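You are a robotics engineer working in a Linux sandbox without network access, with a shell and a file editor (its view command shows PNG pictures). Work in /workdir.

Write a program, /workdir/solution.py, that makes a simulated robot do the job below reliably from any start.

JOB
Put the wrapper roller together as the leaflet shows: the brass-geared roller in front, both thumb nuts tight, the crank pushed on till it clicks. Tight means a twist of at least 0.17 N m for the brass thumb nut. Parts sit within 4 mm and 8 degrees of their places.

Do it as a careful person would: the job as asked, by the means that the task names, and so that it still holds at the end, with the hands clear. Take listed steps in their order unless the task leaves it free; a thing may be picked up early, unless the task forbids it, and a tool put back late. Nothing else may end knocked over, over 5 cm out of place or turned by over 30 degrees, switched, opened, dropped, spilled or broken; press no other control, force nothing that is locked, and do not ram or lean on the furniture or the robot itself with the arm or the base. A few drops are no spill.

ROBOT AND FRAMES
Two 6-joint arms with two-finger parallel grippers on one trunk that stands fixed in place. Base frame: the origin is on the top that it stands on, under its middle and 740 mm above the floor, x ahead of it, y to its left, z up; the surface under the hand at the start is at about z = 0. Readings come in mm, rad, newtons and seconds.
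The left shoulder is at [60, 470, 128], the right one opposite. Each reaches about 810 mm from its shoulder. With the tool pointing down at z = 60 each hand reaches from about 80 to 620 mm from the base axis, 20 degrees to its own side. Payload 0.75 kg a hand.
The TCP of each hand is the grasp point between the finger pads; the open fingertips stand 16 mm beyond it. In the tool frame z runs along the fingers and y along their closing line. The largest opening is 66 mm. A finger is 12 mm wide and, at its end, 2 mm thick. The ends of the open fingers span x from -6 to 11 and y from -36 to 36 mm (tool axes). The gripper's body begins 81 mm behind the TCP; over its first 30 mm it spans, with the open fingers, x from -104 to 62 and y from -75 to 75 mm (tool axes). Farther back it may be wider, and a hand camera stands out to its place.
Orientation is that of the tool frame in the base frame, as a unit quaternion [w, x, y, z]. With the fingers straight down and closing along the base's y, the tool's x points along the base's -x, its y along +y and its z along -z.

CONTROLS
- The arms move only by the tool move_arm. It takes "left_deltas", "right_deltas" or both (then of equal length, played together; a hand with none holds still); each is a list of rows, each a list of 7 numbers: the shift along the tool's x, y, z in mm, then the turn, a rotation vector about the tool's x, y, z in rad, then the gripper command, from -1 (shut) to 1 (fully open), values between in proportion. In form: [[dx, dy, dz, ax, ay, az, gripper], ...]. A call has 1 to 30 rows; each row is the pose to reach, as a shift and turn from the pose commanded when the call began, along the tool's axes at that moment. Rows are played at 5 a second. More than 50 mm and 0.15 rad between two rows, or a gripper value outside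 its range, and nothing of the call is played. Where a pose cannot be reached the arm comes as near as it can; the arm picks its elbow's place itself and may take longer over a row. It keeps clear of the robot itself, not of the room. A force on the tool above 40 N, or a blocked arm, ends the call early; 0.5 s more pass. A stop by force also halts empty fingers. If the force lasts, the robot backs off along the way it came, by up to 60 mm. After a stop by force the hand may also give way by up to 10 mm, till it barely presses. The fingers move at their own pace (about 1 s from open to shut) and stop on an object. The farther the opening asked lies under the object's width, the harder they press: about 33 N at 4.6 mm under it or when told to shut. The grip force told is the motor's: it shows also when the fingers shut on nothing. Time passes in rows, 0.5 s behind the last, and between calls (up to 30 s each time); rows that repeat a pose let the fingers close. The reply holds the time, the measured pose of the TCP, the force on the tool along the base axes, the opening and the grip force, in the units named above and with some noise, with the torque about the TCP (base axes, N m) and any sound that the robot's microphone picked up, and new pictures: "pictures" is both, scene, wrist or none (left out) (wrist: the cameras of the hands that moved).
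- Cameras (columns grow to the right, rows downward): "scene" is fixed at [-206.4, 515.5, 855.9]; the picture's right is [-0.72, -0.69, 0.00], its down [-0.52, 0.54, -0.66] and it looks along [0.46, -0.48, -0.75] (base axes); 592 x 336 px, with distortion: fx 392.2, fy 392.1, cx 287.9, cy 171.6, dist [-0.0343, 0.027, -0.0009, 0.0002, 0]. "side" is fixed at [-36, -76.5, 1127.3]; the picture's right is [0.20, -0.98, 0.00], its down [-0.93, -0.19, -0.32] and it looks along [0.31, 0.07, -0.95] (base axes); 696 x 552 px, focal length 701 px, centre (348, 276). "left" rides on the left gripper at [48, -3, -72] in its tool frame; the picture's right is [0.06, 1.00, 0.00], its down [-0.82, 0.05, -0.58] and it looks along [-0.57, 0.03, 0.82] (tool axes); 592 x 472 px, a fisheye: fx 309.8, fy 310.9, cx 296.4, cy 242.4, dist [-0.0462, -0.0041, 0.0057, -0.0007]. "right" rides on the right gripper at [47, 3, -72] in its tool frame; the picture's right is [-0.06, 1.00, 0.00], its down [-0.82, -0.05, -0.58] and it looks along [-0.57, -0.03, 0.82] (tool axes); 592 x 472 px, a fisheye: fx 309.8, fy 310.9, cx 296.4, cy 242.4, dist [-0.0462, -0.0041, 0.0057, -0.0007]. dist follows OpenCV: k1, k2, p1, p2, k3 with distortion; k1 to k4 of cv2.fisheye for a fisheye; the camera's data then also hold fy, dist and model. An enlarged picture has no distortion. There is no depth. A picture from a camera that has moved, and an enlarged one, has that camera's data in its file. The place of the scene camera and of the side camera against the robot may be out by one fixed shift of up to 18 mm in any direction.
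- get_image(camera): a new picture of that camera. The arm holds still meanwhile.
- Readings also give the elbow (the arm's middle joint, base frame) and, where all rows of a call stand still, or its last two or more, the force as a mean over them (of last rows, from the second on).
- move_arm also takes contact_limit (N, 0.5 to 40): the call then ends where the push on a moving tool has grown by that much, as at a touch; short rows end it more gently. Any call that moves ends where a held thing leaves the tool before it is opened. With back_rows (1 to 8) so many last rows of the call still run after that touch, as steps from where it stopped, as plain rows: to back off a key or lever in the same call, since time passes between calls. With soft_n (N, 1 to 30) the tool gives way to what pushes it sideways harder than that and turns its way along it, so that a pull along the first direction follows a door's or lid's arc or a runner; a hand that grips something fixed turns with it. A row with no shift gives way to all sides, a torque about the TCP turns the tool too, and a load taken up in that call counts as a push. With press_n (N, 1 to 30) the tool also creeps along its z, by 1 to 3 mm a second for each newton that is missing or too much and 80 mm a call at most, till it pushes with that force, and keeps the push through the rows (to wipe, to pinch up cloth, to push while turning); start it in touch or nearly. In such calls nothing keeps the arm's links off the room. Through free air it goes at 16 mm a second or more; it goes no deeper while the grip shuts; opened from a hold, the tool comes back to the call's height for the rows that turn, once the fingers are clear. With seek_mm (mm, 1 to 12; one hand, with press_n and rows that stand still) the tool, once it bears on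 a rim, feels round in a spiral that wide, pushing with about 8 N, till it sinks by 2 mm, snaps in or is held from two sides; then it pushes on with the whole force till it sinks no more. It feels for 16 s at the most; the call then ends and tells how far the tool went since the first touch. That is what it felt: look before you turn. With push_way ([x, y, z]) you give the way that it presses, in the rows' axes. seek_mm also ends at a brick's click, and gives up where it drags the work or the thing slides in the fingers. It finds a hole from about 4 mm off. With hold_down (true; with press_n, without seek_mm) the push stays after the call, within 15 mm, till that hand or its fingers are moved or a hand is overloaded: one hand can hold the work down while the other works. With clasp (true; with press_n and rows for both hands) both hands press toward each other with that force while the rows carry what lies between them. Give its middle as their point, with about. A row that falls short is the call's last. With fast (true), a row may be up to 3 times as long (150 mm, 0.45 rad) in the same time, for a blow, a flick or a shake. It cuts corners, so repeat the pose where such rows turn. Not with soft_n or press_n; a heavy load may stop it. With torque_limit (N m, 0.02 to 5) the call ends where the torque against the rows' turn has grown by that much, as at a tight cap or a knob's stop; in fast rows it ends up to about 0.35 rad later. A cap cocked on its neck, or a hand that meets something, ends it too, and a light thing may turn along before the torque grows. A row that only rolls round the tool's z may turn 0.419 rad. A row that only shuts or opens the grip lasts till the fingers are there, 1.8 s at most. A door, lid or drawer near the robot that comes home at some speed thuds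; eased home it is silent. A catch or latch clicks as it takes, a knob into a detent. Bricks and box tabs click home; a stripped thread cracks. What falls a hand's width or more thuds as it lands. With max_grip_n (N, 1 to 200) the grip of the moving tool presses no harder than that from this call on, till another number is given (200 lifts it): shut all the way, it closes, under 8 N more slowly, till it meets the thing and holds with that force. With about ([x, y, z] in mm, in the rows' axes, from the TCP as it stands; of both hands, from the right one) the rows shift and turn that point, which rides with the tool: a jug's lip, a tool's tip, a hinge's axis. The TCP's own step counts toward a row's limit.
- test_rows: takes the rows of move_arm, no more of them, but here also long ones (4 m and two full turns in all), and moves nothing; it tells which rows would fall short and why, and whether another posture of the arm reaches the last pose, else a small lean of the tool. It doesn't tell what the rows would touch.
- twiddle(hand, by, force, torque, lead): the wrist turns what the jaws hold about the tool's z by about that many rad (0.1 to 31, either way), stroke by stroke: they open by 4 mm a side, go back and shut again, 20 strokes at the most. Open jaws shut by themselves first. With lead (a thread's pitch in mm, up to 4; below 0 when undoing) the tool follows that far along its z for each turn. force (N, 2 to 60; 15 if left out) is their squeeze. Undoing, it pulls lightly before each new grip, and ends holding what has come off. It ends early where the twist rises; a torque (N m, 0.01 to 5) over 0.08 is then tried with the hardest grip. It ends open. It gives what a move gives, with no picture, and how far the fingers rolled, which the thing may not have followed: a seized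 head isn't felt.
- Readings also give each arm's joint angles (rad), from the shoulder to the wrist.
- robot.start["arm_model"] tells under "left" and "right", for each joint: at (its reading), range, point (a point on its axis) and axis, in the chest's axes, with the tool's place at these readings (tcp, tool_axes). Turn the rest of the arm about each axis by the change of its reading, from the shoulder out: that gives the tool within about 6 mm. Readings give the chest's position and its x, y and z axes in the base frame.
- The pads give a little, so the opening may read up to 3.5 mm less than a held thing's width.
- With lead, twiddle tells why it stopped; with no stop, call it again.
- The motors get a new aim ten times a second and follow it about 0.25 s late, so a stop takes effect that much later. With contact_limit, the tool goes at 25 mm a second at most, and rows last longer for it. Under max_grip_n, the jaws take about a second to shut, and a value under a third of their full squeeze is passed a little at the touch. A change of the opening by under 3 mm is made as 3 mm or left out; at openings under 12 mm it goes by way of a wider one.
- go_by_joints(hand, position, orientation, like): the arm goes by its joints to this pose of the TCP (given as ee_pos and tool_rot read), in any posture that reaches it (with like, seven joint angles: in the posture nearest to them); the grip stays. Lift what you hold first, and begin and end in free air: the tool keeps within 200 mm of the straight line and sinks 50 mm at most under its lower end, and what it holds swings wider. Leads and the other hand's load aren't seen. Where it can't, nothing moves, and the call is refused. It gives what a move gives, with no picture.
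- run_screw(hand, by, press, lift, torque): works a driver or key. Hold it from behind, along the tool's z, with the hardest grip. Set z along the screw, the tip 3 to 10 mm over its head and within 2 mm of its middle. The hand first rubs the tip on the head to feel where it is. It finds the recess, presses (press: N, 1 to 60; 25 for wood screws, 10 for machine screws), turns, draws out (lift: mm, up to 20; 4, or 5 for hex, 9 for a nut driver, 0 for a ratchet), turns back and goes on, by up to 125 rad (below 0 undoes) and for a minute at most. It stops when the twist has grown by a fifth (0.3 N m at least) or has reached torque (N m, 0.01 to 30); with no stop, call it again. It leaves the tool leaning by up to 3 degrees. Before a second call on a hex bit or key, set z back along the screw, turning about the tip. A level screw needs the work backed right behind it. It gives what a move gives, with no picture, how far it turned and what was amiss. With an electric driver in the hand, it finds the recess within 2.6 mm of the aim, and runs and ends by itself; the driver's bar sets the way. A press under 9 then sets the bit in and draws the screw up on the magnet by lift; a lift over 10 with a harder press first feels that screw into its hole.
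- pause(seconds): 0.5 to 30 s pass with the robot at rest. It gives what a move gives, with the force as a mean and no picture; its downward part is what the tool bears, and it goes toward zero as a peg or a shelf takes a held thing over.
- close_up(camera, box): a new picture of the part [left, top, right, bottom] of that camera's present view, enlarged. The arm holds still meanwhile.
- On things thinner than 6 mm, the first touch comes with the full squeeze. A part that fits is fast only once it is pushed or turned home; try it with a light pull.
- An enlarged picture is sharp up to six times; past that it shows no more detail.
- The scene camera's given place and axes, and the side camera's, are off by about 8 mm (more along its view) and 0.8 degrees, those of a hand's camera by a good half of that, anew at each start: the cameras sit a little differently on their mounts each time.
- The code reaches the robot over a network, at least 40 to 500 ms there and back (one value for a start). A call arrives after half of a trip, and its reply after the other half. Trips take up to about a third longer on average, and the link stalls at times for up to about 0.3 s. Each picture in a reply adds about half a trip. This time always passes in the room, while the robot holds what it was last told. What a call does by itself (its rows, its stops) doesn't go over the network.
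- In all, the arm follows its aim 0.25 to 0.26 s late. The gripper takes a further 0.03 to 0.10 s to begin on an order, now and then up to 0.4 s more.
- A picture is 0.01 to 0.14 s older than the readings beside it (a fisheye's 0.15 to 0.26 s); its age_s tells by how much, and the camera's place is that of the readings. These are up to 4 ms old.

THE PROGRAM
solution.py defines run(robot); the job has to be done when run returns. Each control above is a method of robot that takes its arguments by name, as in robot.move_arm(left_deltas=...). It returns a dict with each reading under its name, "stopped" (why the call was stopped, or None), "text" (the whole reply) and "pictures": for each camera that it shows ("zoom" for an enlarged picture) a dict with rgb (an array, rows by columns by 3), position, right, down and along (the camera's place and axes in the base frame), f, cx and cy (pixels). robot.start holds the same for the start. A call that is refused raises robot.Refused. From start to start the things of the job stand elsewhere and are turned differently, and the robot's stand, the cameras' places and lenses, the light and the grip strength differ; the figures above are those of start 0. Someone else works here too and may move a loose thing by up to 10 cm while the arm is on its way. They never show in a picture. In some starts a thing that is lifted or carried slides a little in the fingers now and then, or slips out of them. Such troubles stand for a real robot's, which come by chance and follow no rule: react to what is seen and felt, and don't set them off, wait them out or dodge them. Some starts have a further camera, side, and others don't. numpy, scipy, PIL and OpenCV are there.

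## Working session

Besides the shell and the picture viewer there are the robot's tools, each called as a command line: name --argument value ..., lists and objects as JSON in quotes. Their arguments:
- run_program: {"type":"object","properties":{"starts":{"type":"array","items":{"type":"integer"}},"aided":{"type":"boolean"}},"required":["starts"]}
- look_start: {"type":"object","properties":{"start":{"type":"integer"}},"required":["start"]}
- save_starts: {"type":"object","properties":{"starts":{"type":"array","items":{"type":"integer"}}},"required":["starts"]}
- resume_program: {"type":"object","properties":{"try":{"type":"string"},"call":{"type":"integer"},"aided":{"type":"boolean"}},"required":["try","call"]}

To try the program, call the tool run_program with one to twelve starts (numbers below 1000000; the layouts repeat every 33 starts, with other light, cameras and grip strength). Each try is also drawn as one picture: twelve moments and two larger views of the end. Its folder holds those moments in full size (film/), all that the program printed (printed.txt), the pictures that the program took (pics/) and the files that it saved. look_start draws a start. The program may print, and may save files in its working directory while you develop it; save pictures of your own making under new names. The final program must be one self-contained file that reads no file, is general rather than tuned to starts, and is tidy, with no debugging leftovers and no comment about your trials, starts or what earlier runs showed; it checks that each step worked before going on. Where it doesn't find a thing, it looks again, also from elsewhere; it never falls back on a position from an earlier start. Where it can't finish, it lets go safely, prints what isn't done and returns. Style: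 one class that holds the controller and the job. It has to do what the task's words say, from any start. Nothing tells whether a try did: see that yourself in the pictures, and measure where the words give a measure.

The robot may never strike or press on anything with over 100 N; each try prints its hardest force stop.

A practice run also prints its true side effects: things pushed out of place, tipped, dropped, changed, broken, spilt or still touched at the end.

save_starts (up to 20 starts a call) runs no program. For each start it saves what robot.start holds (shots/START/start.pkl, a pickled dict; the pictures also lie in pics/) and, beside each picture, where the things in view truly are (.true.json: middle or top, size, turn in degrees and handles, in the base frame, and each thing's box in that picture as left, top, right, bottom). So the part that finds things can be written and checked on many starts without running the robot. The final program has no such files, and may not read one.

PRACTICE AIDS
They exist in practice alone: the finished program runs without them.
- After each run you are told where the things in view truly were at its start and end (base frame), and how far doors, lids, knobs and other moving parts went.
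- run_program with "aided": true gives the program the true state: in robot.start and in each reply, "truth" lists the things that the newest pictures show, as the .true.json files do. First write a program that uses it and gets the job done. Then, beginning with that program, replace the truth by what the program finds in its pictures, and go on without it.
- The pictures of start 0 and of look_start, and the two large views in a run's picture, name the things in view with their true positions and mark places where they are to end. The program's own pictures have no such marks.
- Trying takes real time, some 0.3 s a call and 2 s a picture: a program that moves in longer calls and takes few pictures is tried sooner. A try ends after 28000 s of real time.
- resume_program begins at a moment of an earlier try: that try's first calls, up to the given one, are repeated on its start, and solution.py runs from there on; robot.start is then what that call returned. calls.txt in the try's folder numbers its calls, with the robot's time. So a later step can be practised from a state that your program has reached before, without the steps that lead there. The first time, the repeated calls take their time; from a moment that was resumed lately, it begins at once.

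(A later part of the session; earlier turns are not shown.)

```bash
cd /workdir && sed -n 1501,1760p /tmp/built.py
```

```text
        return min(options, key=lambda option: option.cost - 2 * (option is direct))

    # ------------------------------------------------------------ watching a part

    def refit(self, views, thing, starts, doubt, **options):
        refit(views, thing, [self.frame] + [other for other in self.things if other is not thing], starts, doubt, **options)

    def sort_out_bar(self, views, bar, expected, span=120):
        """Only its ends tell where a bar is lengthwise: it is slid to where they show best, near an expected pose."""
        place, found = bar.pose @ pose(Y * (inverse(bar.pose) @ expected)[1, 3]), []
        for shift in range(-24, 25, 3):
            self.refit(views, bar, [place @ pose(Y * shift)], spread((0.3, 1.5, 0.3), 0.1), reaches=(4, 3), spacing=2)
            found.append((bar.ends - abs(shift) / span, bar.pose))
        self.refit(views, bar, [max(found, key=lambda one: one[0])[1]], spread(0.3, 0.1), reaches=(3,), spacing=2)

    def inspect(self, thing, arms):
        """Looks at a part that isn't in a hand; False if it isn't about where it was thought to be.

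        Less of its outline has to show where it was missed before and a search has found it all the same."""
        views, before, centre = self.look(*arms), thing.pose, apply(thing.pose, thing.form.centre)
        enough = 0.3 if any(np.linalg.norm(centre - place) < 10 for place in self.missed) else 0.5
        self.study(views, learn=False)
        means, doubt = self.expected(thing)
        self.refit(views, thing, [moved(mean, 6 * way) for way in (0 * X, X, -X, Y, -Y) for mean in means], doubt)
        if thing.sort is NUT:
            self.sort_out_nut(views, thing)
        if thing.sort is BAR:
            self.sort_out_bar(views, thing, before)
        means, doubt = self.expected(thing)
        self.refit(views, thing, means, doubt, reaches=(5, 3))
        self.study(views, [thing], [belief(thing, thing.pose, doubt)], (5, 3))
        if thing.support < enough:
            thing.pose = before
            self.missed.append(centre)
        return thing.support >= enough

    def check_hold(self, arm, watched=False):
        """Looks how the part sits in the fingers and where the hand is, with the other hand too if that watches."""
        views = self.look(arm, self.other(arm)) if watched else self.look(arm)
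        hand, thing, to_part = views[0].carrier, arm.held, adjoint(inverse(arm.hold))
        self.check_grip(arm)
        doubt = to_part @ HOLD_DOUBT @ to_part.T
        thing.pose = hand.pose @ arm.hold
        self.study(views, learn=False)
        self.refit(views, thing, [hand.pose @ step(slide) @ arm.hold for slide in SLIDES], doubt)
        if thing.sort is BAR:
            self.sort_out_bar(views, thing, hand.pose @ arm.hold)
        self.study(views, [thing], [belief(thing, arm.hold, doubt, hand)], (5, 3))
        if thing.support > 0.4:
            arm.hold = inverse(hand.pose) @ thing.pose

    def post_lookout(self, arm, tools):
        """Sends the other hand to where it best sees the held part at the last of these poses; False if there is no place."""
        partner, form, place = self.other(arm), arm.held.form, tools[-1] @ arm.hold
        busy = [body for tool in tools for body in self.bodies(arm, tool, WIDEST) + link_bodies(arm.hand, nearest_readings(arm, tool))]
        screens = [SimpleNamespace(form=one, pose=there) for one, there in self.obstacles() + hand_bodies(tools[-1], arm.gap)]
        part, centre = SimpleNamespace(form=form, pose=place), apply(place, form.centre)
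        x, y, _ = centre - SHOULDER[partner.hand]
        scale, options = np.repeat((1, form.radius), 3), []
        partner.opening = WIDEST
        for turned, lean, roll, distance in itertools.product((0, 25, -25, 50, -50), (25, 45, 65), (0, 140, -140), (260, 320, 380)):
            tool = aimed(pointing(np.arctan2(y, x) / DEG + turned, lean, roll), centre, distance)
            q = readings_for(partner, tool)
            if q is None or self.room_for(partner, q, self.obstacles()) < 19:
                continue
            if clearance(hand_bodies(tool, WIDEST) + link_bodies(partner.hand, q), busy, 45) < 45:
                continue
            view = SimpleNamespace(**{**vars(partner.view), 'carrier': SimpleNamespace(pose=tool),
                                      'blinds': hand_bodies(pose(), WIDEST)[:4]})
            edges = visible_edges(view, part, screens, 5)
            slopes = edge_slopes(edges, part) / scale
            if form.colour == 'pale':
                slopes[np.isinf(hit_distance(view, edges.rays, [self.frame, self.board], blinds=False))] *= 0.15
            doubt = np.trace(np.linalg.inv(slopes[edges.free].T @ slopes[edges.free] + np.eye(6)))
            options.append((doubt + (strain(q) + abs(roll) / 300) / 10, q))
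        if options:
            self.travel(partner, min(options, key=lambda option: option[0])[1])
        return bool(options)

    def forget(self, thing):
        """Strikes a part off what is known; the search for it begins where it last was."""
        self.things = [other for other in self.things if other is not thing]
        self.last_place = apply(thing.pose, thing.form.centre)

    def look_round(self, arm, point):
        """Two pictures of the table round a point, from different sides, as far as they are in reach."""
        x, y = point - SHOULDER[arm.hand][:2]
        views = [self.overlook(arm, point, np.arctan2(y, x) / DEG + turned) for turned in (-35, 35)]
        return [view for view in views if view]

    def locate(self, sort):
        """Looks for a part of a sort that isn't known: with one hand and then both where it last was, then all over."""
        rounds = [(functools.partial(self.survey, turned), TABLE) for turned in (0, 25, -25)]
        if self.last_place is not None:
            middle, self.last_place = self.last_place[:2], None
            rounds[:0] = [(functools.partial(self.look_round, arm, middle), (middle - 190, middle + 190))
                          for arm in self.arms[::1 if middle[1] > 0 else -1]]
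        views, known = [], sum(thing.sort is sort for thing in self.things)
        for take_pictures, bounds in rounds:
            new = take_pictures()
            for view in new:
                self.study([view], reaches=(20, 10, 5, 3))
            views = new + views[:2]
            if new:
                self.take_stock(views, bounds, sort)
            if sum(thing.sort is sort for thing in self.things) > known:
                return
        raise LookupError(f'no {sort.name} was found')

    # ------------------------------------------------------------ handling a part

    def hover(self, arm, tool, thing):
        """The farthest of some poses behind a tool pose that is in reach and clear."""
        obstacles = self.obstacles([thing])
        for back in (55, 42):
            q = readings_for(arm, tool @ pose(-Z * back))
            if q is not None and self.room_for(arm, q, obstacles) > 8:
                return tool @ pose(-Z * back)
        return tool @ pose(-Z * BACK)

    def take(self, thing):
        """Picks a part up, unless a close look shows it so far off that it needs a new plan."""
        thing.origin = thing.pose
        plan = self.plan(thing, functools.partial(self.choose, thing))
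        if plan is None:
            self.forget(thing)
            raise RuntimeError(f'no hand can take the {thing.sort.name}')
        arm, hold = plan.arm, plan.hold
        self.park(self.other(arm))
        arm.opening = plan.opening
        self.travel(arm, self.reach(arm, self.hover(arm, thing.pose @ hold.tool, thing)))
        if not self.inspect(thing, [arm]):
            self.forget(thing)
            raise RuntimeError(f'the {thing.sort.name} is not where it was')
        if apart(thing.origin, thing.pose) > 7:
            return
        tool = thing.pose @ hold.tool
        self.settle(arm, tool @ pose(-Z * 24), tool[:3, 2], 1.3)
        arm.misses.append(tool)
        if self.advance(arm, tool, np.inf, 13, 6) > 4:
            self.forget(thing)
            raise RuntimeError(f'the fingers did not get round the {thing.sort.name}')
        self.set_fingers(arm, 0)
        if abs(arm.gap - hold.width + 1) > 5 or arm.gap < 0.7:
            self.set_fingers(arm, plan.opening)
            self.forget(thing)
            raise RuntimeError(f'the fingers did not shut on the {thing.sort.name}')
        reached = inverse(arm.misses.pop()) @ self.tool(arm)
        arm.held, arm.grasp, arm.tries, thing.propped, self.clicked = thing, hold, 0, False, False
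        arm.hold = inverse(hold.tool @ step(twist_of(reached) * (1, 0, 1, 0, 1, 0)))
        self.line(arm, moved(tool, LIFT * Z), 0.3, learn=0.7)
        self.check_grip(arm)

    @staticmethod
    def check_grip(arm):
        if arm.held and arm.gap < 0.7:
            raise RuntimeError(f'the {arm.held.sort.name} has left the fingers')

    def tool_for(self, arm, target, offset):
        """The tool's pose with the part that it holds at an offset from a target."""
        place = target.place if target.seat is None else self.frame.pose @ target.seat @ arm.held.sort.poise
        return moved(place, offset) @ inverse(arm.hold)

    def align(self, arm, target, offset, way, watched):
        """Brings the held part to an offset from a target, by sight."""
        form = arm.held.form
        for _ in range(3):
            self.check_hold(arm, watched)
            tool, points = self.tool_for(arm, target, offset), apply(arm.hold, 0.7 * box(*zip(form.low, form.high)))
            far = apart(self.tool(arm), tool)
            off = self.settle(arm, tool, way, 2.0 if target.seat is None else arm.held.sort.slack, points)
            if far < 4:
                break
        if off > 4:
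            raise RuntimeError(f'the {arm.held.sort.name} could not be brought in line')

    def advance(self, arm, tool, enough, stride=5.0, lag=7.5, ease=False):
        """Goes on in short steps, keeping what the hand holds on its line, till it is at a pose or stays behind by lag.

        Where it is held up more than enough mm short of there, it feels about sideways; with ease, it backs off for
        that and tries farther out. Tells how far short it ends."""
        start, point = true_tool(arm, arm.goal), apply(arm.hold, arm.held.form.centre) if arm.held else np.zeros(3)
        length, way = np.linalg.norm(tool[:3, 3] - start[:3, 3]), unit(tool[:3, 3] - start[:3, 3])
        sideways, feeling = along_z(tool[:3, 3], way)[:3, :2], list(FEELING)
        gone, trim, aside = 0.0, np.zeros(2), np.zeros(2)
        while True:
            short = (tool[:3, 3] - self.tool(arm)[:3, 3]) @ way
            held_up = short - (length - gone) > lag
            if short < 1 or held_up and (short < enough or not feeling):
                return short
            miss = (apply(self.tool(arm), point) - apply(between(start, tool, min(gone / length, 1)), point)) @ sideways - aside
            if np.linalg.norm(miss) > 5.5:
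                raise RuntimeError(f'the {arm.hand} hand was pushed aside')
            trim = np.clip(trim - 0.5 * miss * (np.linalg.norm(miss) > 0.4), -3, 3)
            if held_up and ease:
                gone, trim, aside = max(length - short - 4, 0), 0 * trim, 1.7 * feeling.pop()
            elif held_up:
                aside = feeling.pop(0)
            else:
                gone += np.clip(short - 0.5, 1.5, stride)
            shift = way * max(gone - length, 0) + sideways @ (trim + aside)
            self.line(arm, moved(between(start, tool, min(gone / length, 1)), shift))
            self.check_grip(arm)

    def centre_bar(self, arm, seat):
        """Slides a held bar that stands in its slots to their middle; with its height known, its ends show that best."""
        views, bar = self.look(self.other(arm)), arm.held
        self.study(views, learn=False)
        bar.pose = place = self.frame.pose @ seat
        self.sort_out_bar(views, bar, place, 400)
        off = (inverse(place) @ bar.pose)[1, 3]
        if bar.ends > 0.35 and 1 < abs(off) < 12:
            self.line(arm, moved(self.tool(arm), Z - off * place[:3, 1]), 0.3)

    def release(self, arm, opening, shake=False):
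        """Opens the fingers and draws them off the part; with shake, they first nudge it to and fro so that it drops in."""
        thing, tool = arm.held, self.tool(arm)
        if apart(true_tool(arm, arm.goal), tool) > 2.5:
            self.relax(arm)
        thing.pose, arm.held = tool @ arm.hold, None
        if shake:
            self.set_fingers(arm, arm.grasp.width + 8)
            for shift in (8, -8, 0):
                self.line(arm, moved(tool, shift * self.frame.pose[:3, 0]), 0.3)
        self.set_fingers(arm, opening)
        self.line(arm, self.hover(arm, tool, thing), 0.3)

    def deliver(self, arm):
        """Takes the held part to its target, lets go of it there and looks how it lies.

        A part that twice wouldn't go in is taken to be the other way round, if it looks the same like that."""
        if arm.tries == 2:
            arm.hold = arm.hold @ arm.held.sort.twins[-1]
        thing, hold = arm.held, SimpleNamespace(**{**vars(arm.grasp), 'tool': inverse(arm.hold)})
        leave = self.plan(thing, functools.partial(self.delivery, arm, hold), arm.tries < 4)
        if leave is None:
            raise RuntimeError(f'there is no place for the {thing.sort.name}')
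        target, way = leave.target, -unit(leave.target.route[-1])
        arm.tries += 1
        tools = [self.tool_for(arm, target, offset) for offset in target.route]
        if apart(self.tool(arm), tools[0]) > 15:
            self.park(self.other(arm))
        self.travel(arm, self.reach(arm, tools[0]))
        end = self.tool_for(arm, target, -way * leave.drop)
        watched = self.post_lookout(arm, [end, end @ pose(-Z * 55), *tools])
        arm.way_out = list(tools[:1])
        for k, (offset, onward) in enumerate(zip(target.route, [*target.route[1:], 0 * way])):
            if k and self.advance(arm, self.tool_for(arm, target, offset), 4, 8, ease=thing.sort is PAN) > 4:
                raise RuntimeError(f'the {thing.sort.name} was held up on its way')
            self.align(arm, target, offset, unit(onward - offset), watched)
            arm.way_out.insert(0, self.tool(arm))
        enough = np.inf if target.seat is None else max(4, target.drop - leave.drop)
        short = self.advance(arm, self.tool_for(arm, target, -way * (leave.drop or -1)), enough)
        if thing.sort is CRANK and target.seat is not None and short < 10:
            short = self.push(arm, self.tool_for(arm, target, 0 * way), way, 12)
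        if short > enough:
            raise RuntimeError(f'the {thing.sort.name} did not go in')
        if thing.sort is BAR and target.seat is not None and watched:
            self.centre_bar(arm, target.seat)
        arm.way_out = []
```

```bash
cd /workdir && sed -n 1761,2010p /tmp/built.py; grep -n "# DEV" src/*.py | wc -l
```

```text
        self.frame.covariance = self.frame.covariance + FRAME_DOUBT * (target.seat is not None)
        self.release(arm, leave.opening, thing.sort is PAN and target.seat is not None)
        self.set_fingers(arm, WIDEST)
        if target.seat is None:
            if not self.inspect(thing, self.arms if watched else [arm]):
                self.forget(thing)
        elif thing.sort is CRANK:
            thing.seat = target.seat
        else:
            self.confirm(thing, target.seat, arm, watched)

    def in_seat(self, thing, seat, arms):
        """Whether pictures show a part in a seat about as well as anywhere near it; leaves it where they show it best."""
        views, sort = self.look(*arms), thing.sort
        self.study(views, learn=False)
        place, way = self.frame.pose @ seat, self.frame.pose[:3, :3] @ unit(sort.route[-1])
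        self.refit(views, thing, [moved(place, way * rise) for rise in (0, 6, 12, 20, 28)], spread(3, 4), good=1)
        free, free_pose = thing.support, thing.pose
        self.refit(views, thing, [place], SEAT_DOUBT, reaches=(8, 5, 3))
        if thing.support < free - 0.12 or not seated(sort, place, thing.pose):
            thing.support, thing.pose = free, free_pose
        if sort is BAR:
            self.sort_out_bar(views, thing, place, 400)
        sure = sort is not BAR or thing.ends > 0.35
        self.study(views, [thing], [belief(thing, thing.pose, spread(0.2, 0.1))], (3,))
        return sure and thing.support > 0.5 and seated(sort, place, thing.pose)

    def confirm(self, thing, seat, arm, watched):
        """Looks, if need be from two heights, whether a part that was let go is in its seat, and notes that."""
        arms = [arm, self.other(arm)] if watched else [arm]
        thing.seat = None
        if not self.in_seat(thing, seat, arms):
            self.follow(arm, [self.raised(arm, arm.q, 60)], 0.6)
            if not self.in_seat(thing, seat, arms):
                if thing.support < 0.5:
                    self.forget(thing)
                raise RuntimeError(f'the {thing.sort.name} is not in its seat')
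        thing.seat = inverse(self.frame.pose) @ thing.pose

    # ------------------------------------------------------------ the nuts

    def wrench(self, seat):
        """The hand for turning a nut in a seat, and its pose on the frame: as upright as the reach allows, wound back.

        The fingertips stay well above the block, on which they would catch."""
        middle = apply(self.frame.pose @ seat, 14.5 * Z)
        for lean, arm in itertools.product(range(12), self.arms[::1 if middle[1] > 0 else -1]):
            x, y, _ = middle - SHOULDER[arm.hand]
            tool = pose(middle, pointing(np.arctan2(y, x) / DEG, lean)) @ pose(-9 * Z)
            q = readings_for(arm, tool)
            if q is not None and q[2] > 0.55 and readings_for(arm, tool @ pose(-Z * 15)) is not None:
                q[5] = -SIGN[arm.hand] * WOUND_BACK
                return arm, inverse(self.frame.pose) @ true_tool(arm, q)
        raise RuntimeError('no hand reaches the nut')

    def wind_down(self, arm, hold, rise):
        """Turns a nut that stands so far above its seat in long strokes till it is snug; True once it then stands a short
        stroke with a proof twist."""
        snug, proofs = False, itertools.chain(PROOFS, itertools.repeat(PROOFS[-1]))
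        for stroke in range(20):
            tool = moved(self.frame.pose @ hold, Z * max(0.6 * (rise - stroke), 0)) @ pose(axes=turn(Z * 0.12 * (stroke % 3)))
            self.roll(arm, SIGN[arm.hand] * (self.reach(arm, tool)[5] - arm.goal[5]))
            if stroke and np.linalg.norm((self.tool(arm) - tool)[:2, 3]) > 7:
                return False
            if apart(self.tool(arm), tool) > 2.8:
                self.settle(arm, tool, tool[:3, 2], 1.0, tries=4)
                self.relax(arm)
            self.set_fingers(arm, 0)
            gripped, tight = abs(arm.gap - 22) < 3, False
            if gripped and snug:
                tight, snug = self.roll(arm, 0.6, 0.12, torque_limit=next(proofs)), False
            elif gripped:
                snug = self.roll(arm, STROKE, 0.25, torque_limit=SNUG)
            gripped = abs(arm.gap - 22) < 3 and apart(self.tool(arm), tool, 0) < 8
            self.set_fingers(arm, 38)
            if tight or not gripped:
                return tight
        return False

    def watch_nut(self, nut, seat, arm):
        """Looks how far above a seat a nut stands on its stud; None if the picture doesn't show it there."""
        views, place = self.look(arm), self.frame.pose @ seat
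        self.study(views, learn=False)
        starts = [moved(place, Z * rise + shift) for shift in (0 * X, 2 * X, -2 * X, 2 * Y, -2 * Y) for rise in (0, THREAD)]
        self.refit(views, nut, starts, spread((1.5, 1.5, 1), (3, 3, 1)), good=1, reaches=(8, 5, 3))
        x, y, z = apply(inverse(place) @ nut.pose, 18 * Z) - 18 * Z
        return float(np.clip(z, 0, THREAD)) if nut.support > 0.45 and np.hypot(x, y) < 5 else None

    def tighten(self, nut):
        """Turns a nut down till it stands the proof twist, and looks whether it is down on the block."""
        stud = min(NUT.seats, key=lambda seat: np.linalg.norm(seat[:3, 3] - nut.seat[:3, 3]))
        seat = moved(stud, -Z * THREAD)
        arm, hold = self.wrench(seat)
        self.park(self.other(arm))
        arm.opening = 46
        self.travel(arm, self.reach(arm, self.frame.pose @ hold @ pose(-Z * 15)))
        self.study(self.look(arm))
        proved = self.wind_down(arm, hold, nut.seat[2, 3] - seat[2, 3])
        self.frame.covariance = self.frame.covariance + FRAME_DOUBT
        self.follow(arm, [self.raised(arm, arm.q, 15), self.raised(arm, arm.q, 50)], 0.4)
        self.set_fingers(arm, WIDEST)
        rise = self.watch_nut(nut, seat, arm)
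        if rise is None or proved and rise > 2.5:
            self.follow(arm, [self.raised(arm, arm.q, 40)], 0.6)
            rise = self.watch_nut(nut, seat, arm)
        if rise is None and not proved:
            self.forget(nut)
            raise RuntimeError('a nut is not on its stud')
        nut.seat, nut.tight = moved(seat, Z * (rise or 0)), proved and (rise or 0) <= 2.5
        nut.pose = self.frame.pose @ nut.seat
        if not nut.tight:
            raise RuntimeError('a nut did not get tight')

    # ------------------------------------------------------------ the crank

    def pusher(self, hub, gap):
        """The tool's pose with the fingertips square on to the end of the crank's hub, so far from it."""
        axes = self.frame.pose[:3, :3]
        tips = pose(apply(hub, -HUB_LENGTH * Y) - gap * axes[:, 1], axes @ pointing(90, 90, 90))
        return tips @ pose((-PAD_X, 0, -FINGER_TIP))

    def watch_crank(self, crank, arm):
        """Looks how the crank hangs on the shaft; it swings down and creeps out a little as long as it is loose."""
        views, seat = self.look(arm), self.frame.pose @ CRANK.seats[0]
        self.study(views, learn=False)
        starts = [seat @ hanging for hanging in HANGING[::-1 if self.clicked else 1]]
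        starts += [between(seat, self.frame.pose @ crank.seat, share) for share in (0.25, 0.5, 0.75, 1)]
        self.refit(views, crank, starts, spread((1.5, 4, 1.5), (5, 12, 4)))
        x, y, z = apply(inverse(seat) @ crank.pose, -10 * Y)
        if crank.support < 0.5 or np.hypot(x, z) > 6 or y < -29:
            self.forget(crank)
            raise RuntimeError('the crank is not on the shaft')
        crank.seat = inverse(self.frame.pose) @ crank.pose
        self.study(views, [crank], [belief(crank, crank.pose, spread(1, 1))], (3,))

    def press_home(self, crank):
        """Pushes the crank along the shaft with the fingertips till it clicks, and looks whether it stays there."""
        arm, way = self.arms[1], self.frame.pose[:3, 1]
        self.park(self.other(arm))
        arm.opening = 44
        crank.pose = self.frame.pose @ CRANK.seats[0] @ HANGING[0]
        self.travel(arm, self.reach(arm, self.pusher(crank.pose, 25)), 8)
        self.watch_crank(crank, arm)
        if not self.clicked:
            arm.way_out = [self.tool(arm)]
            self.set_fingers(arm, 9)
            self.settle(arm, self.pusher(crank.pose, 8), way, 0.7)
            self.advance(arm, self.pusher(self.frame.pose @ CRANK.seats[0], 3), np.inf, 4, 3)
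            self.push(arm, self.pusher(self.frame.pose @ CRANK.seats[0], 0), way, 36)
            self.frame.covariance = self.frame.covariance + FRAME_DOUBT
            self.line(arm, arm.way_out.pop(), 0.3)
            self.set_fingers(arm, 44)
            self.watch_crank(crank, arm)
        crank.tight = self.clicked and crank.seat[1, 3] > CRANK.seats[0][1, 3] - 5.5
        if not crank.tight:
            self.clicked = False
            raise RuntimeError('the crank did not click home')

    # ------------------------------------------------------------ the job

    def recover(self):
        """After a step that failed: takes note of what has left the fingers and gets the hands into free air."""
        self.frame.covariance = self.frame.covariance + FRAME_DOUBT
        for arm in self.arms:
            if arm.held and arm.gap < 0.7:
                arm.held.pose = self.tool(arm) @ arm.hold
                self.forget(arm.held)
                arm.held = None
            way_out, arm.way_out = arm.way_out, []
            if not way_out and not arm.held and self.room_for(arm, arm.q, self.obstacles()) < 5:
                way_out = [self.tool(arm) @ pose(-Z * BACK)]
            for tool in way_out:
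                if readings_for(arm, tool) is not None:
                    self.line(arm, tool, 0.3)
            for _ in range(5):
                if self.room_for(arm, arm.q, self.obstacles()) < 3:
                    self.follow(arm, [self.raised(arm, arm.q, 25)], 0.3)

    def unfastened(self):
        """The nuts and the crank that are on their studs or shaft but not yet fast there."""
        return [thing for thing in self.things if thing.sort in (NUT, CRANK) and thing.seat is not None and not thing.tight]

    def done(self, sort):
        seats_taken = sum(thing.sort is sort and thing.seat is not None for thing in self.things)
        return seats_taken == len(sort.seats) and not any(thing.sort is sort for thing in self.unfastened())

    def next_step(self, sort):
        arm = next((arm for arm in self.arms if arm.held), None)
        loose = [thing for thing in self.things if thing.sort is sort and thing.seat is None]
        if arm:
            self.deliver(arm)
        elif self.unfastened():
            (self.tighten if sort is NUT else self.press_home)(self.unfastened()[0])
        elif loose and self.last_place is None:
            self.take(max(loose, key=lambda thing: thing.pose[2, 3] > 60))
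        else:
            self.locate(sort)

    def mount(self, sort):
        """Gets all parts of a sort into their seats, going on from however things stand after a mishap."""
        troubles, shaken = [], False
        for _ in range(4 * PATIENCE):
            if self.done(sort) or len(troubles) > PATIENCE:
                break
            try:
                if shaken:
                    shaken = False
                    self.recover()
                    if not any(arm.held for arm in self.arms):
                        self.check_frame()
                self.next_step(sort)
            except RuntimeError as error:
                troubles, shaken = troubles + [error], True
        if not self.done(sort):
            raise RuntimeError(troubles[-1] if troubles else f'the {sort.name} did not get to its seat')

    def withdraw(self):
        """Puts down what a hand still holds and takes both hands away from the work."""
        for arm in self.arms * 2:
            try:
                self.recover()
                if arm.held:
                    arm.tries = PATIENCE
                    self.deliver(arm)
                self.park(arm)
            except RuntimeError as error:
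                print('While withdrawing:', error)

    def run(self):
        try:
            for arm in self.arms:
                self.synchronise(arm)
            for arm in self.arms:
                self.park(arm)
            self.get_bearings()
            for sort in LEAFLET_ORDER:
                self.mount(sort)
        except (RuntimeError, LookupError) as error:
            print('Stopped:', error)
        self.withdraw()
        undone = [sort.name for sort in LEAFLET_ORDER if not self.done(sort)]
        print('Not done: ' + ', '.join(undone) if undone else 'The wrapper roller is put together.')


def run(robot):
    WrapperRollerJob(robot).run()
29
```

```bash
cd /workdir && cp -r src src_048 && cp /tmp/built.py /tmp/built_before.py && for f in src/*.py; do awk -v f=$f 'length>120 && !/# DEV$/ {print f":"NR": "$0}' $f; done; cat tools/ed.py; tail -c 200 src/c_wsearch.py | cat -A | tail -3; head -3 src/d_arm.py
```

```text
src/b_parts.py:54:               box((0, 62), (-25, 25), (-115, -85)), prism([(0, -146), (-106, -146), (-106, -82), (-85, -84), (-55, -90), (0, -90)], (-24, 24)),
src/b_parts.py:97:     holds = [SimpleNamespace(tool=flip @ hold.tool, width=hold.width, cost=hold.cost) for hold in holds for flip in alike]
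src/b_parts.py:102:                            rests=[moved(rest, -Z * lowest(form, rest)) for rest in rests], seats=[pose(seat) for seat in seats],
src/b_parts.py:108:     holds = [hold for y in (0, 15, -15, 30, -30) for hold in grasps((49, y, 20), X, -Z, 13, 2, fan(30, 10), abs(y) / 30)]
src/b_parts.py:109:     return kind('pan', form, holds, [(0, 0, FRAME_FLOOR + 0.7)], HALF_TURNS[:2], [0 * X], [(-112, 0, 40), 15 * Z], 1.3, drop=6,
src/b_parts.py:116:     holds += [hold for y in (0, 25, -25, 55, -55, 90, -90) for hold in grasps((4, y, 0), Z, -X, 6.5, 30, fan(30), 1 + abs(y) / 40)]
src/b_parts.py:117:     return kind('bar', form, holds, [(BAR_X, -0.8, 105), (-BAR_X, -0.8, 105)], HALF_TURNS, [0 * X, 90 * Y], [40 * Z], 1.0,
src/b_parts.py:122:     form = shape([barrel(1, [(-75.5, 14), (-74.5, 15), (74.5, 15), (75.5, 14)]), barrel(1, [(end, 5), (-75.5, 5)], sides=24),
src/b_parts.py:144:     holds = [SimpleNamespace(tool=pose(11 * Z, turn(X * np.pi) @ turn(Y * lean * DEG)) @ pose(-9 * Z), width=23, cost=abs(lean) / 8)
src/b_parts.py:158:     return kind('guard', form, holds, [(0, 115.5, FRAME_FLOOR)], HALF_TURNS[:1], [0 * X, -90 * X, 90 * X, 90 * Y, -90 * Y],
src/b_parts.py:178:     holds = [hold for s in BOTH for y in (-6, -7.5) for hold in grasps((0, y, 0), Z, s * X, 6.5, 22, (15 * s, 20 * s, 25 * s))
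src/b_parts.py:183:     return kind('crank', form, holds, [(-ROLLER_X, -104, ROLLER_Z)], HALF_TURNS[:1], [-90 * Y, 90 * Y, -66 * X], [-26 * Y], 0.7,
src/c_wsearch.py:17:     x, y = np.meshgrid((np.arange(0, columns, 4) + 0.5 - view.cx) / view.f, (np.arange(0, rows, 4) + 0.5 - view.cy) / view.fy)
src/c_wsearch.py:28:     grid = np.stack(np.meshgrid(np.arange(low[0], high[0], CELL), np.arange(low[1], high[1], CELL), 0.0, indexing='ij'), -1)
src/c_wsearch.py:76:     solid = np.maximum.reduceat(hits @ sort.form.planes[:, :3].T + sort.form.planes[:, 3], sort.form.starts, axis=1).argmin(axis=1)
src/c_wsearch.py:95:     """Where, shifted and turned from one of rests, a part's edges and colours suit the maps best, as (score, pose) pairs."""
src/c_wsearch.py:139:     return sorted(found.values(), key=lambda one: -(one @ inverse(place))[2, :3] @ up), to_part @ spread((4, 4, 0.8), (1.2, 1.2, 6)) @ to_part.T
src/c_wsearch.py:154:             points = apply(here, one.centre + np.vstack([(one.corners - one.centre) * share for share in (0, 0.35, 0.7)]))
src/e_control.py:16: SLIDES = [np.zeros(6)] + [s * np.array(slide) for slide in ((0, 0, 0, 0, 0.2, 0), (0, 0, 7, 0, 0, 0), (7, 0, 0, 0, 0, 0),
src/e_control.py:212:             arm.aim, arm.command, arm.goal = arm.aim @ pose(axes=turn(Z * angle)), arm.command + change, arm.goal + change
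src/e_control.py:294:             arm.view = make_view(picture, carrier, arm.mount, hand_bodies(pose(), arm.gap)[:4] + [(RAIL, pose())] + blinds)
src/e_control.py:305:             copies.append(SimpleNamespace(**{**vars(view), 'carrier': camera, 'mount': pose(), 'blinds': roots, 'shows': shows}))
src/e_control.py:307:         fit(copies, fingers, [belief(camera, arm.mount, spread((2.3, 2.3, 5), 0.4))], reaches=(40, 25, 12, 6, 3), spacing=4)
src/e_control.py:346:         """Where a picture shows the frame, and where the hand then is as seen from the frame; None if it doesn't show."""
src/e_control.py:367:             fit([view], [self.frame], [known, belief(self.frame, self.frame.pose, FRAME_LOST)], (20, 10, 5, 3), self.things)
src/e_control.py:382:         beliefs = [belief(self.frame, place, FRAME_DOUBT), belief(self.board, place, spread((5, 5, 0.1), (0.04, 0.04, 1)))]
src/e_control.py:428:             options = [self.candidate(views, NUT, place, instead_of=nut) for place in [nut.pose, *tumbled(NUT, nut.pose)]]
src/e_control.py:495:         """Searches the pictures for all parts that aren't known; a lost sort may have fallen anyhow, even into a seat."""
src/f_plan.py:13:         if clearance(link_bodies(arm.hand, postures[0]), [body for body in obstacles if body is not own_foot(arm.hand)]) < 10:
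src/f_plan.py:59:         """Free places for a part before the frame or beside where it lay; with go_on, those from which a hand could take
src/f_plan.py:86:                 targets.append(SimpleNamespace(seat=None, place=place, route=np.array([20 * Z]), drop=0, leads_on=leads_on,
src/g_handle.py:5:         refit(views, thing, [self.frame] + [other for other in self.things if other is not thing], starts, doubt, **options)
src/g_handle.py:54:         """Sends the other hand to where it best sees the held part at the last of these poses; False if there is no place."""
src/g_handle.py:56:         busy = [body for tool in tools for body in self.bodies(arm, tool, WIDEST) + link_bodies(arm.hand, nearest_readings(arm, tool))]
src/g_handle.py:57:         screens = [SimpleNamespace(form=one, pose=there) for one, there in self.obstacles() + hand_bodies(tools[-1], arm.gap)]
src/g_handle.py:62:         for turned, lean, roll, distance in itertools.product((0, 25, -25, 50, -50), (25, 45, 65), (0, 140, -140), (260, 320, 380)):
src/g_handle.py:198:             miss = (apply(self.tool(arm), point) - apply(between(start, tool, min(gone / length, 1)), point)) @ sideways - aside
src/g_handle.py:214:         """Slides a held bar that stands in its slots to their middle; with its height known, its ends show that best."""
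src/g_handle.py:225:         """Opens the fingers and draws them off the part; with shake, they first nudge it to and fro so that it drops in."""
src/g_handle.py:285:         """Whether pictures show a part in a seat about as well as anywhere near it; leaves it where they show it best."""
src/g_handle.py:330:         """Turns a nut that stands so far above its seat in long strokes till it is snug; True once it then stands a short
src/g_handle.py:334:             tool = moved(self.frame.pose @ hold, Z * max(0.6 * (rise - stroke), 0)) @ pose(axes=turn(Z * 0.12 * (stroke % 3)))
src/g_handle.py:357:         starts = [moved(place, Z * rise + shift) for shift in (0 * X, 2 * X, -2 * X, 2 * Y, -2 * Y) for rise in (0, THREAD)]
src/g_handle.py:456:         return [thing for thing in self.things if thing.sort in (NUT, CRANK) and thing.seat is not None and not thing.tight]
def sub(path,a,b,cnt=1):
    path='/workdir/src/'+path if '/' not in path else path
    s=open(path).read()
    assert a in s,(path,a)
    open(path,'w').write(s.replace(a,b,cnt))
def between(path,a,b,new):
    path='/workdir/src/'+path if '/' not in path else path
    s=open(path).read(); i=s.index(a); j=s.index(b,i+1) if b else len(s)
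    open(path,'w').write(s[:i]+new+s[j:])
            votes.append(likeness(colour, sample(view.soft, spots[None])[0])[seen])$
        shares.append(np.concatenate(votes).mean())$
    return min(shares, default=1.0)$
# ---------------------------------------------------------------- the arms

HANDS = ('left', 'right')
```

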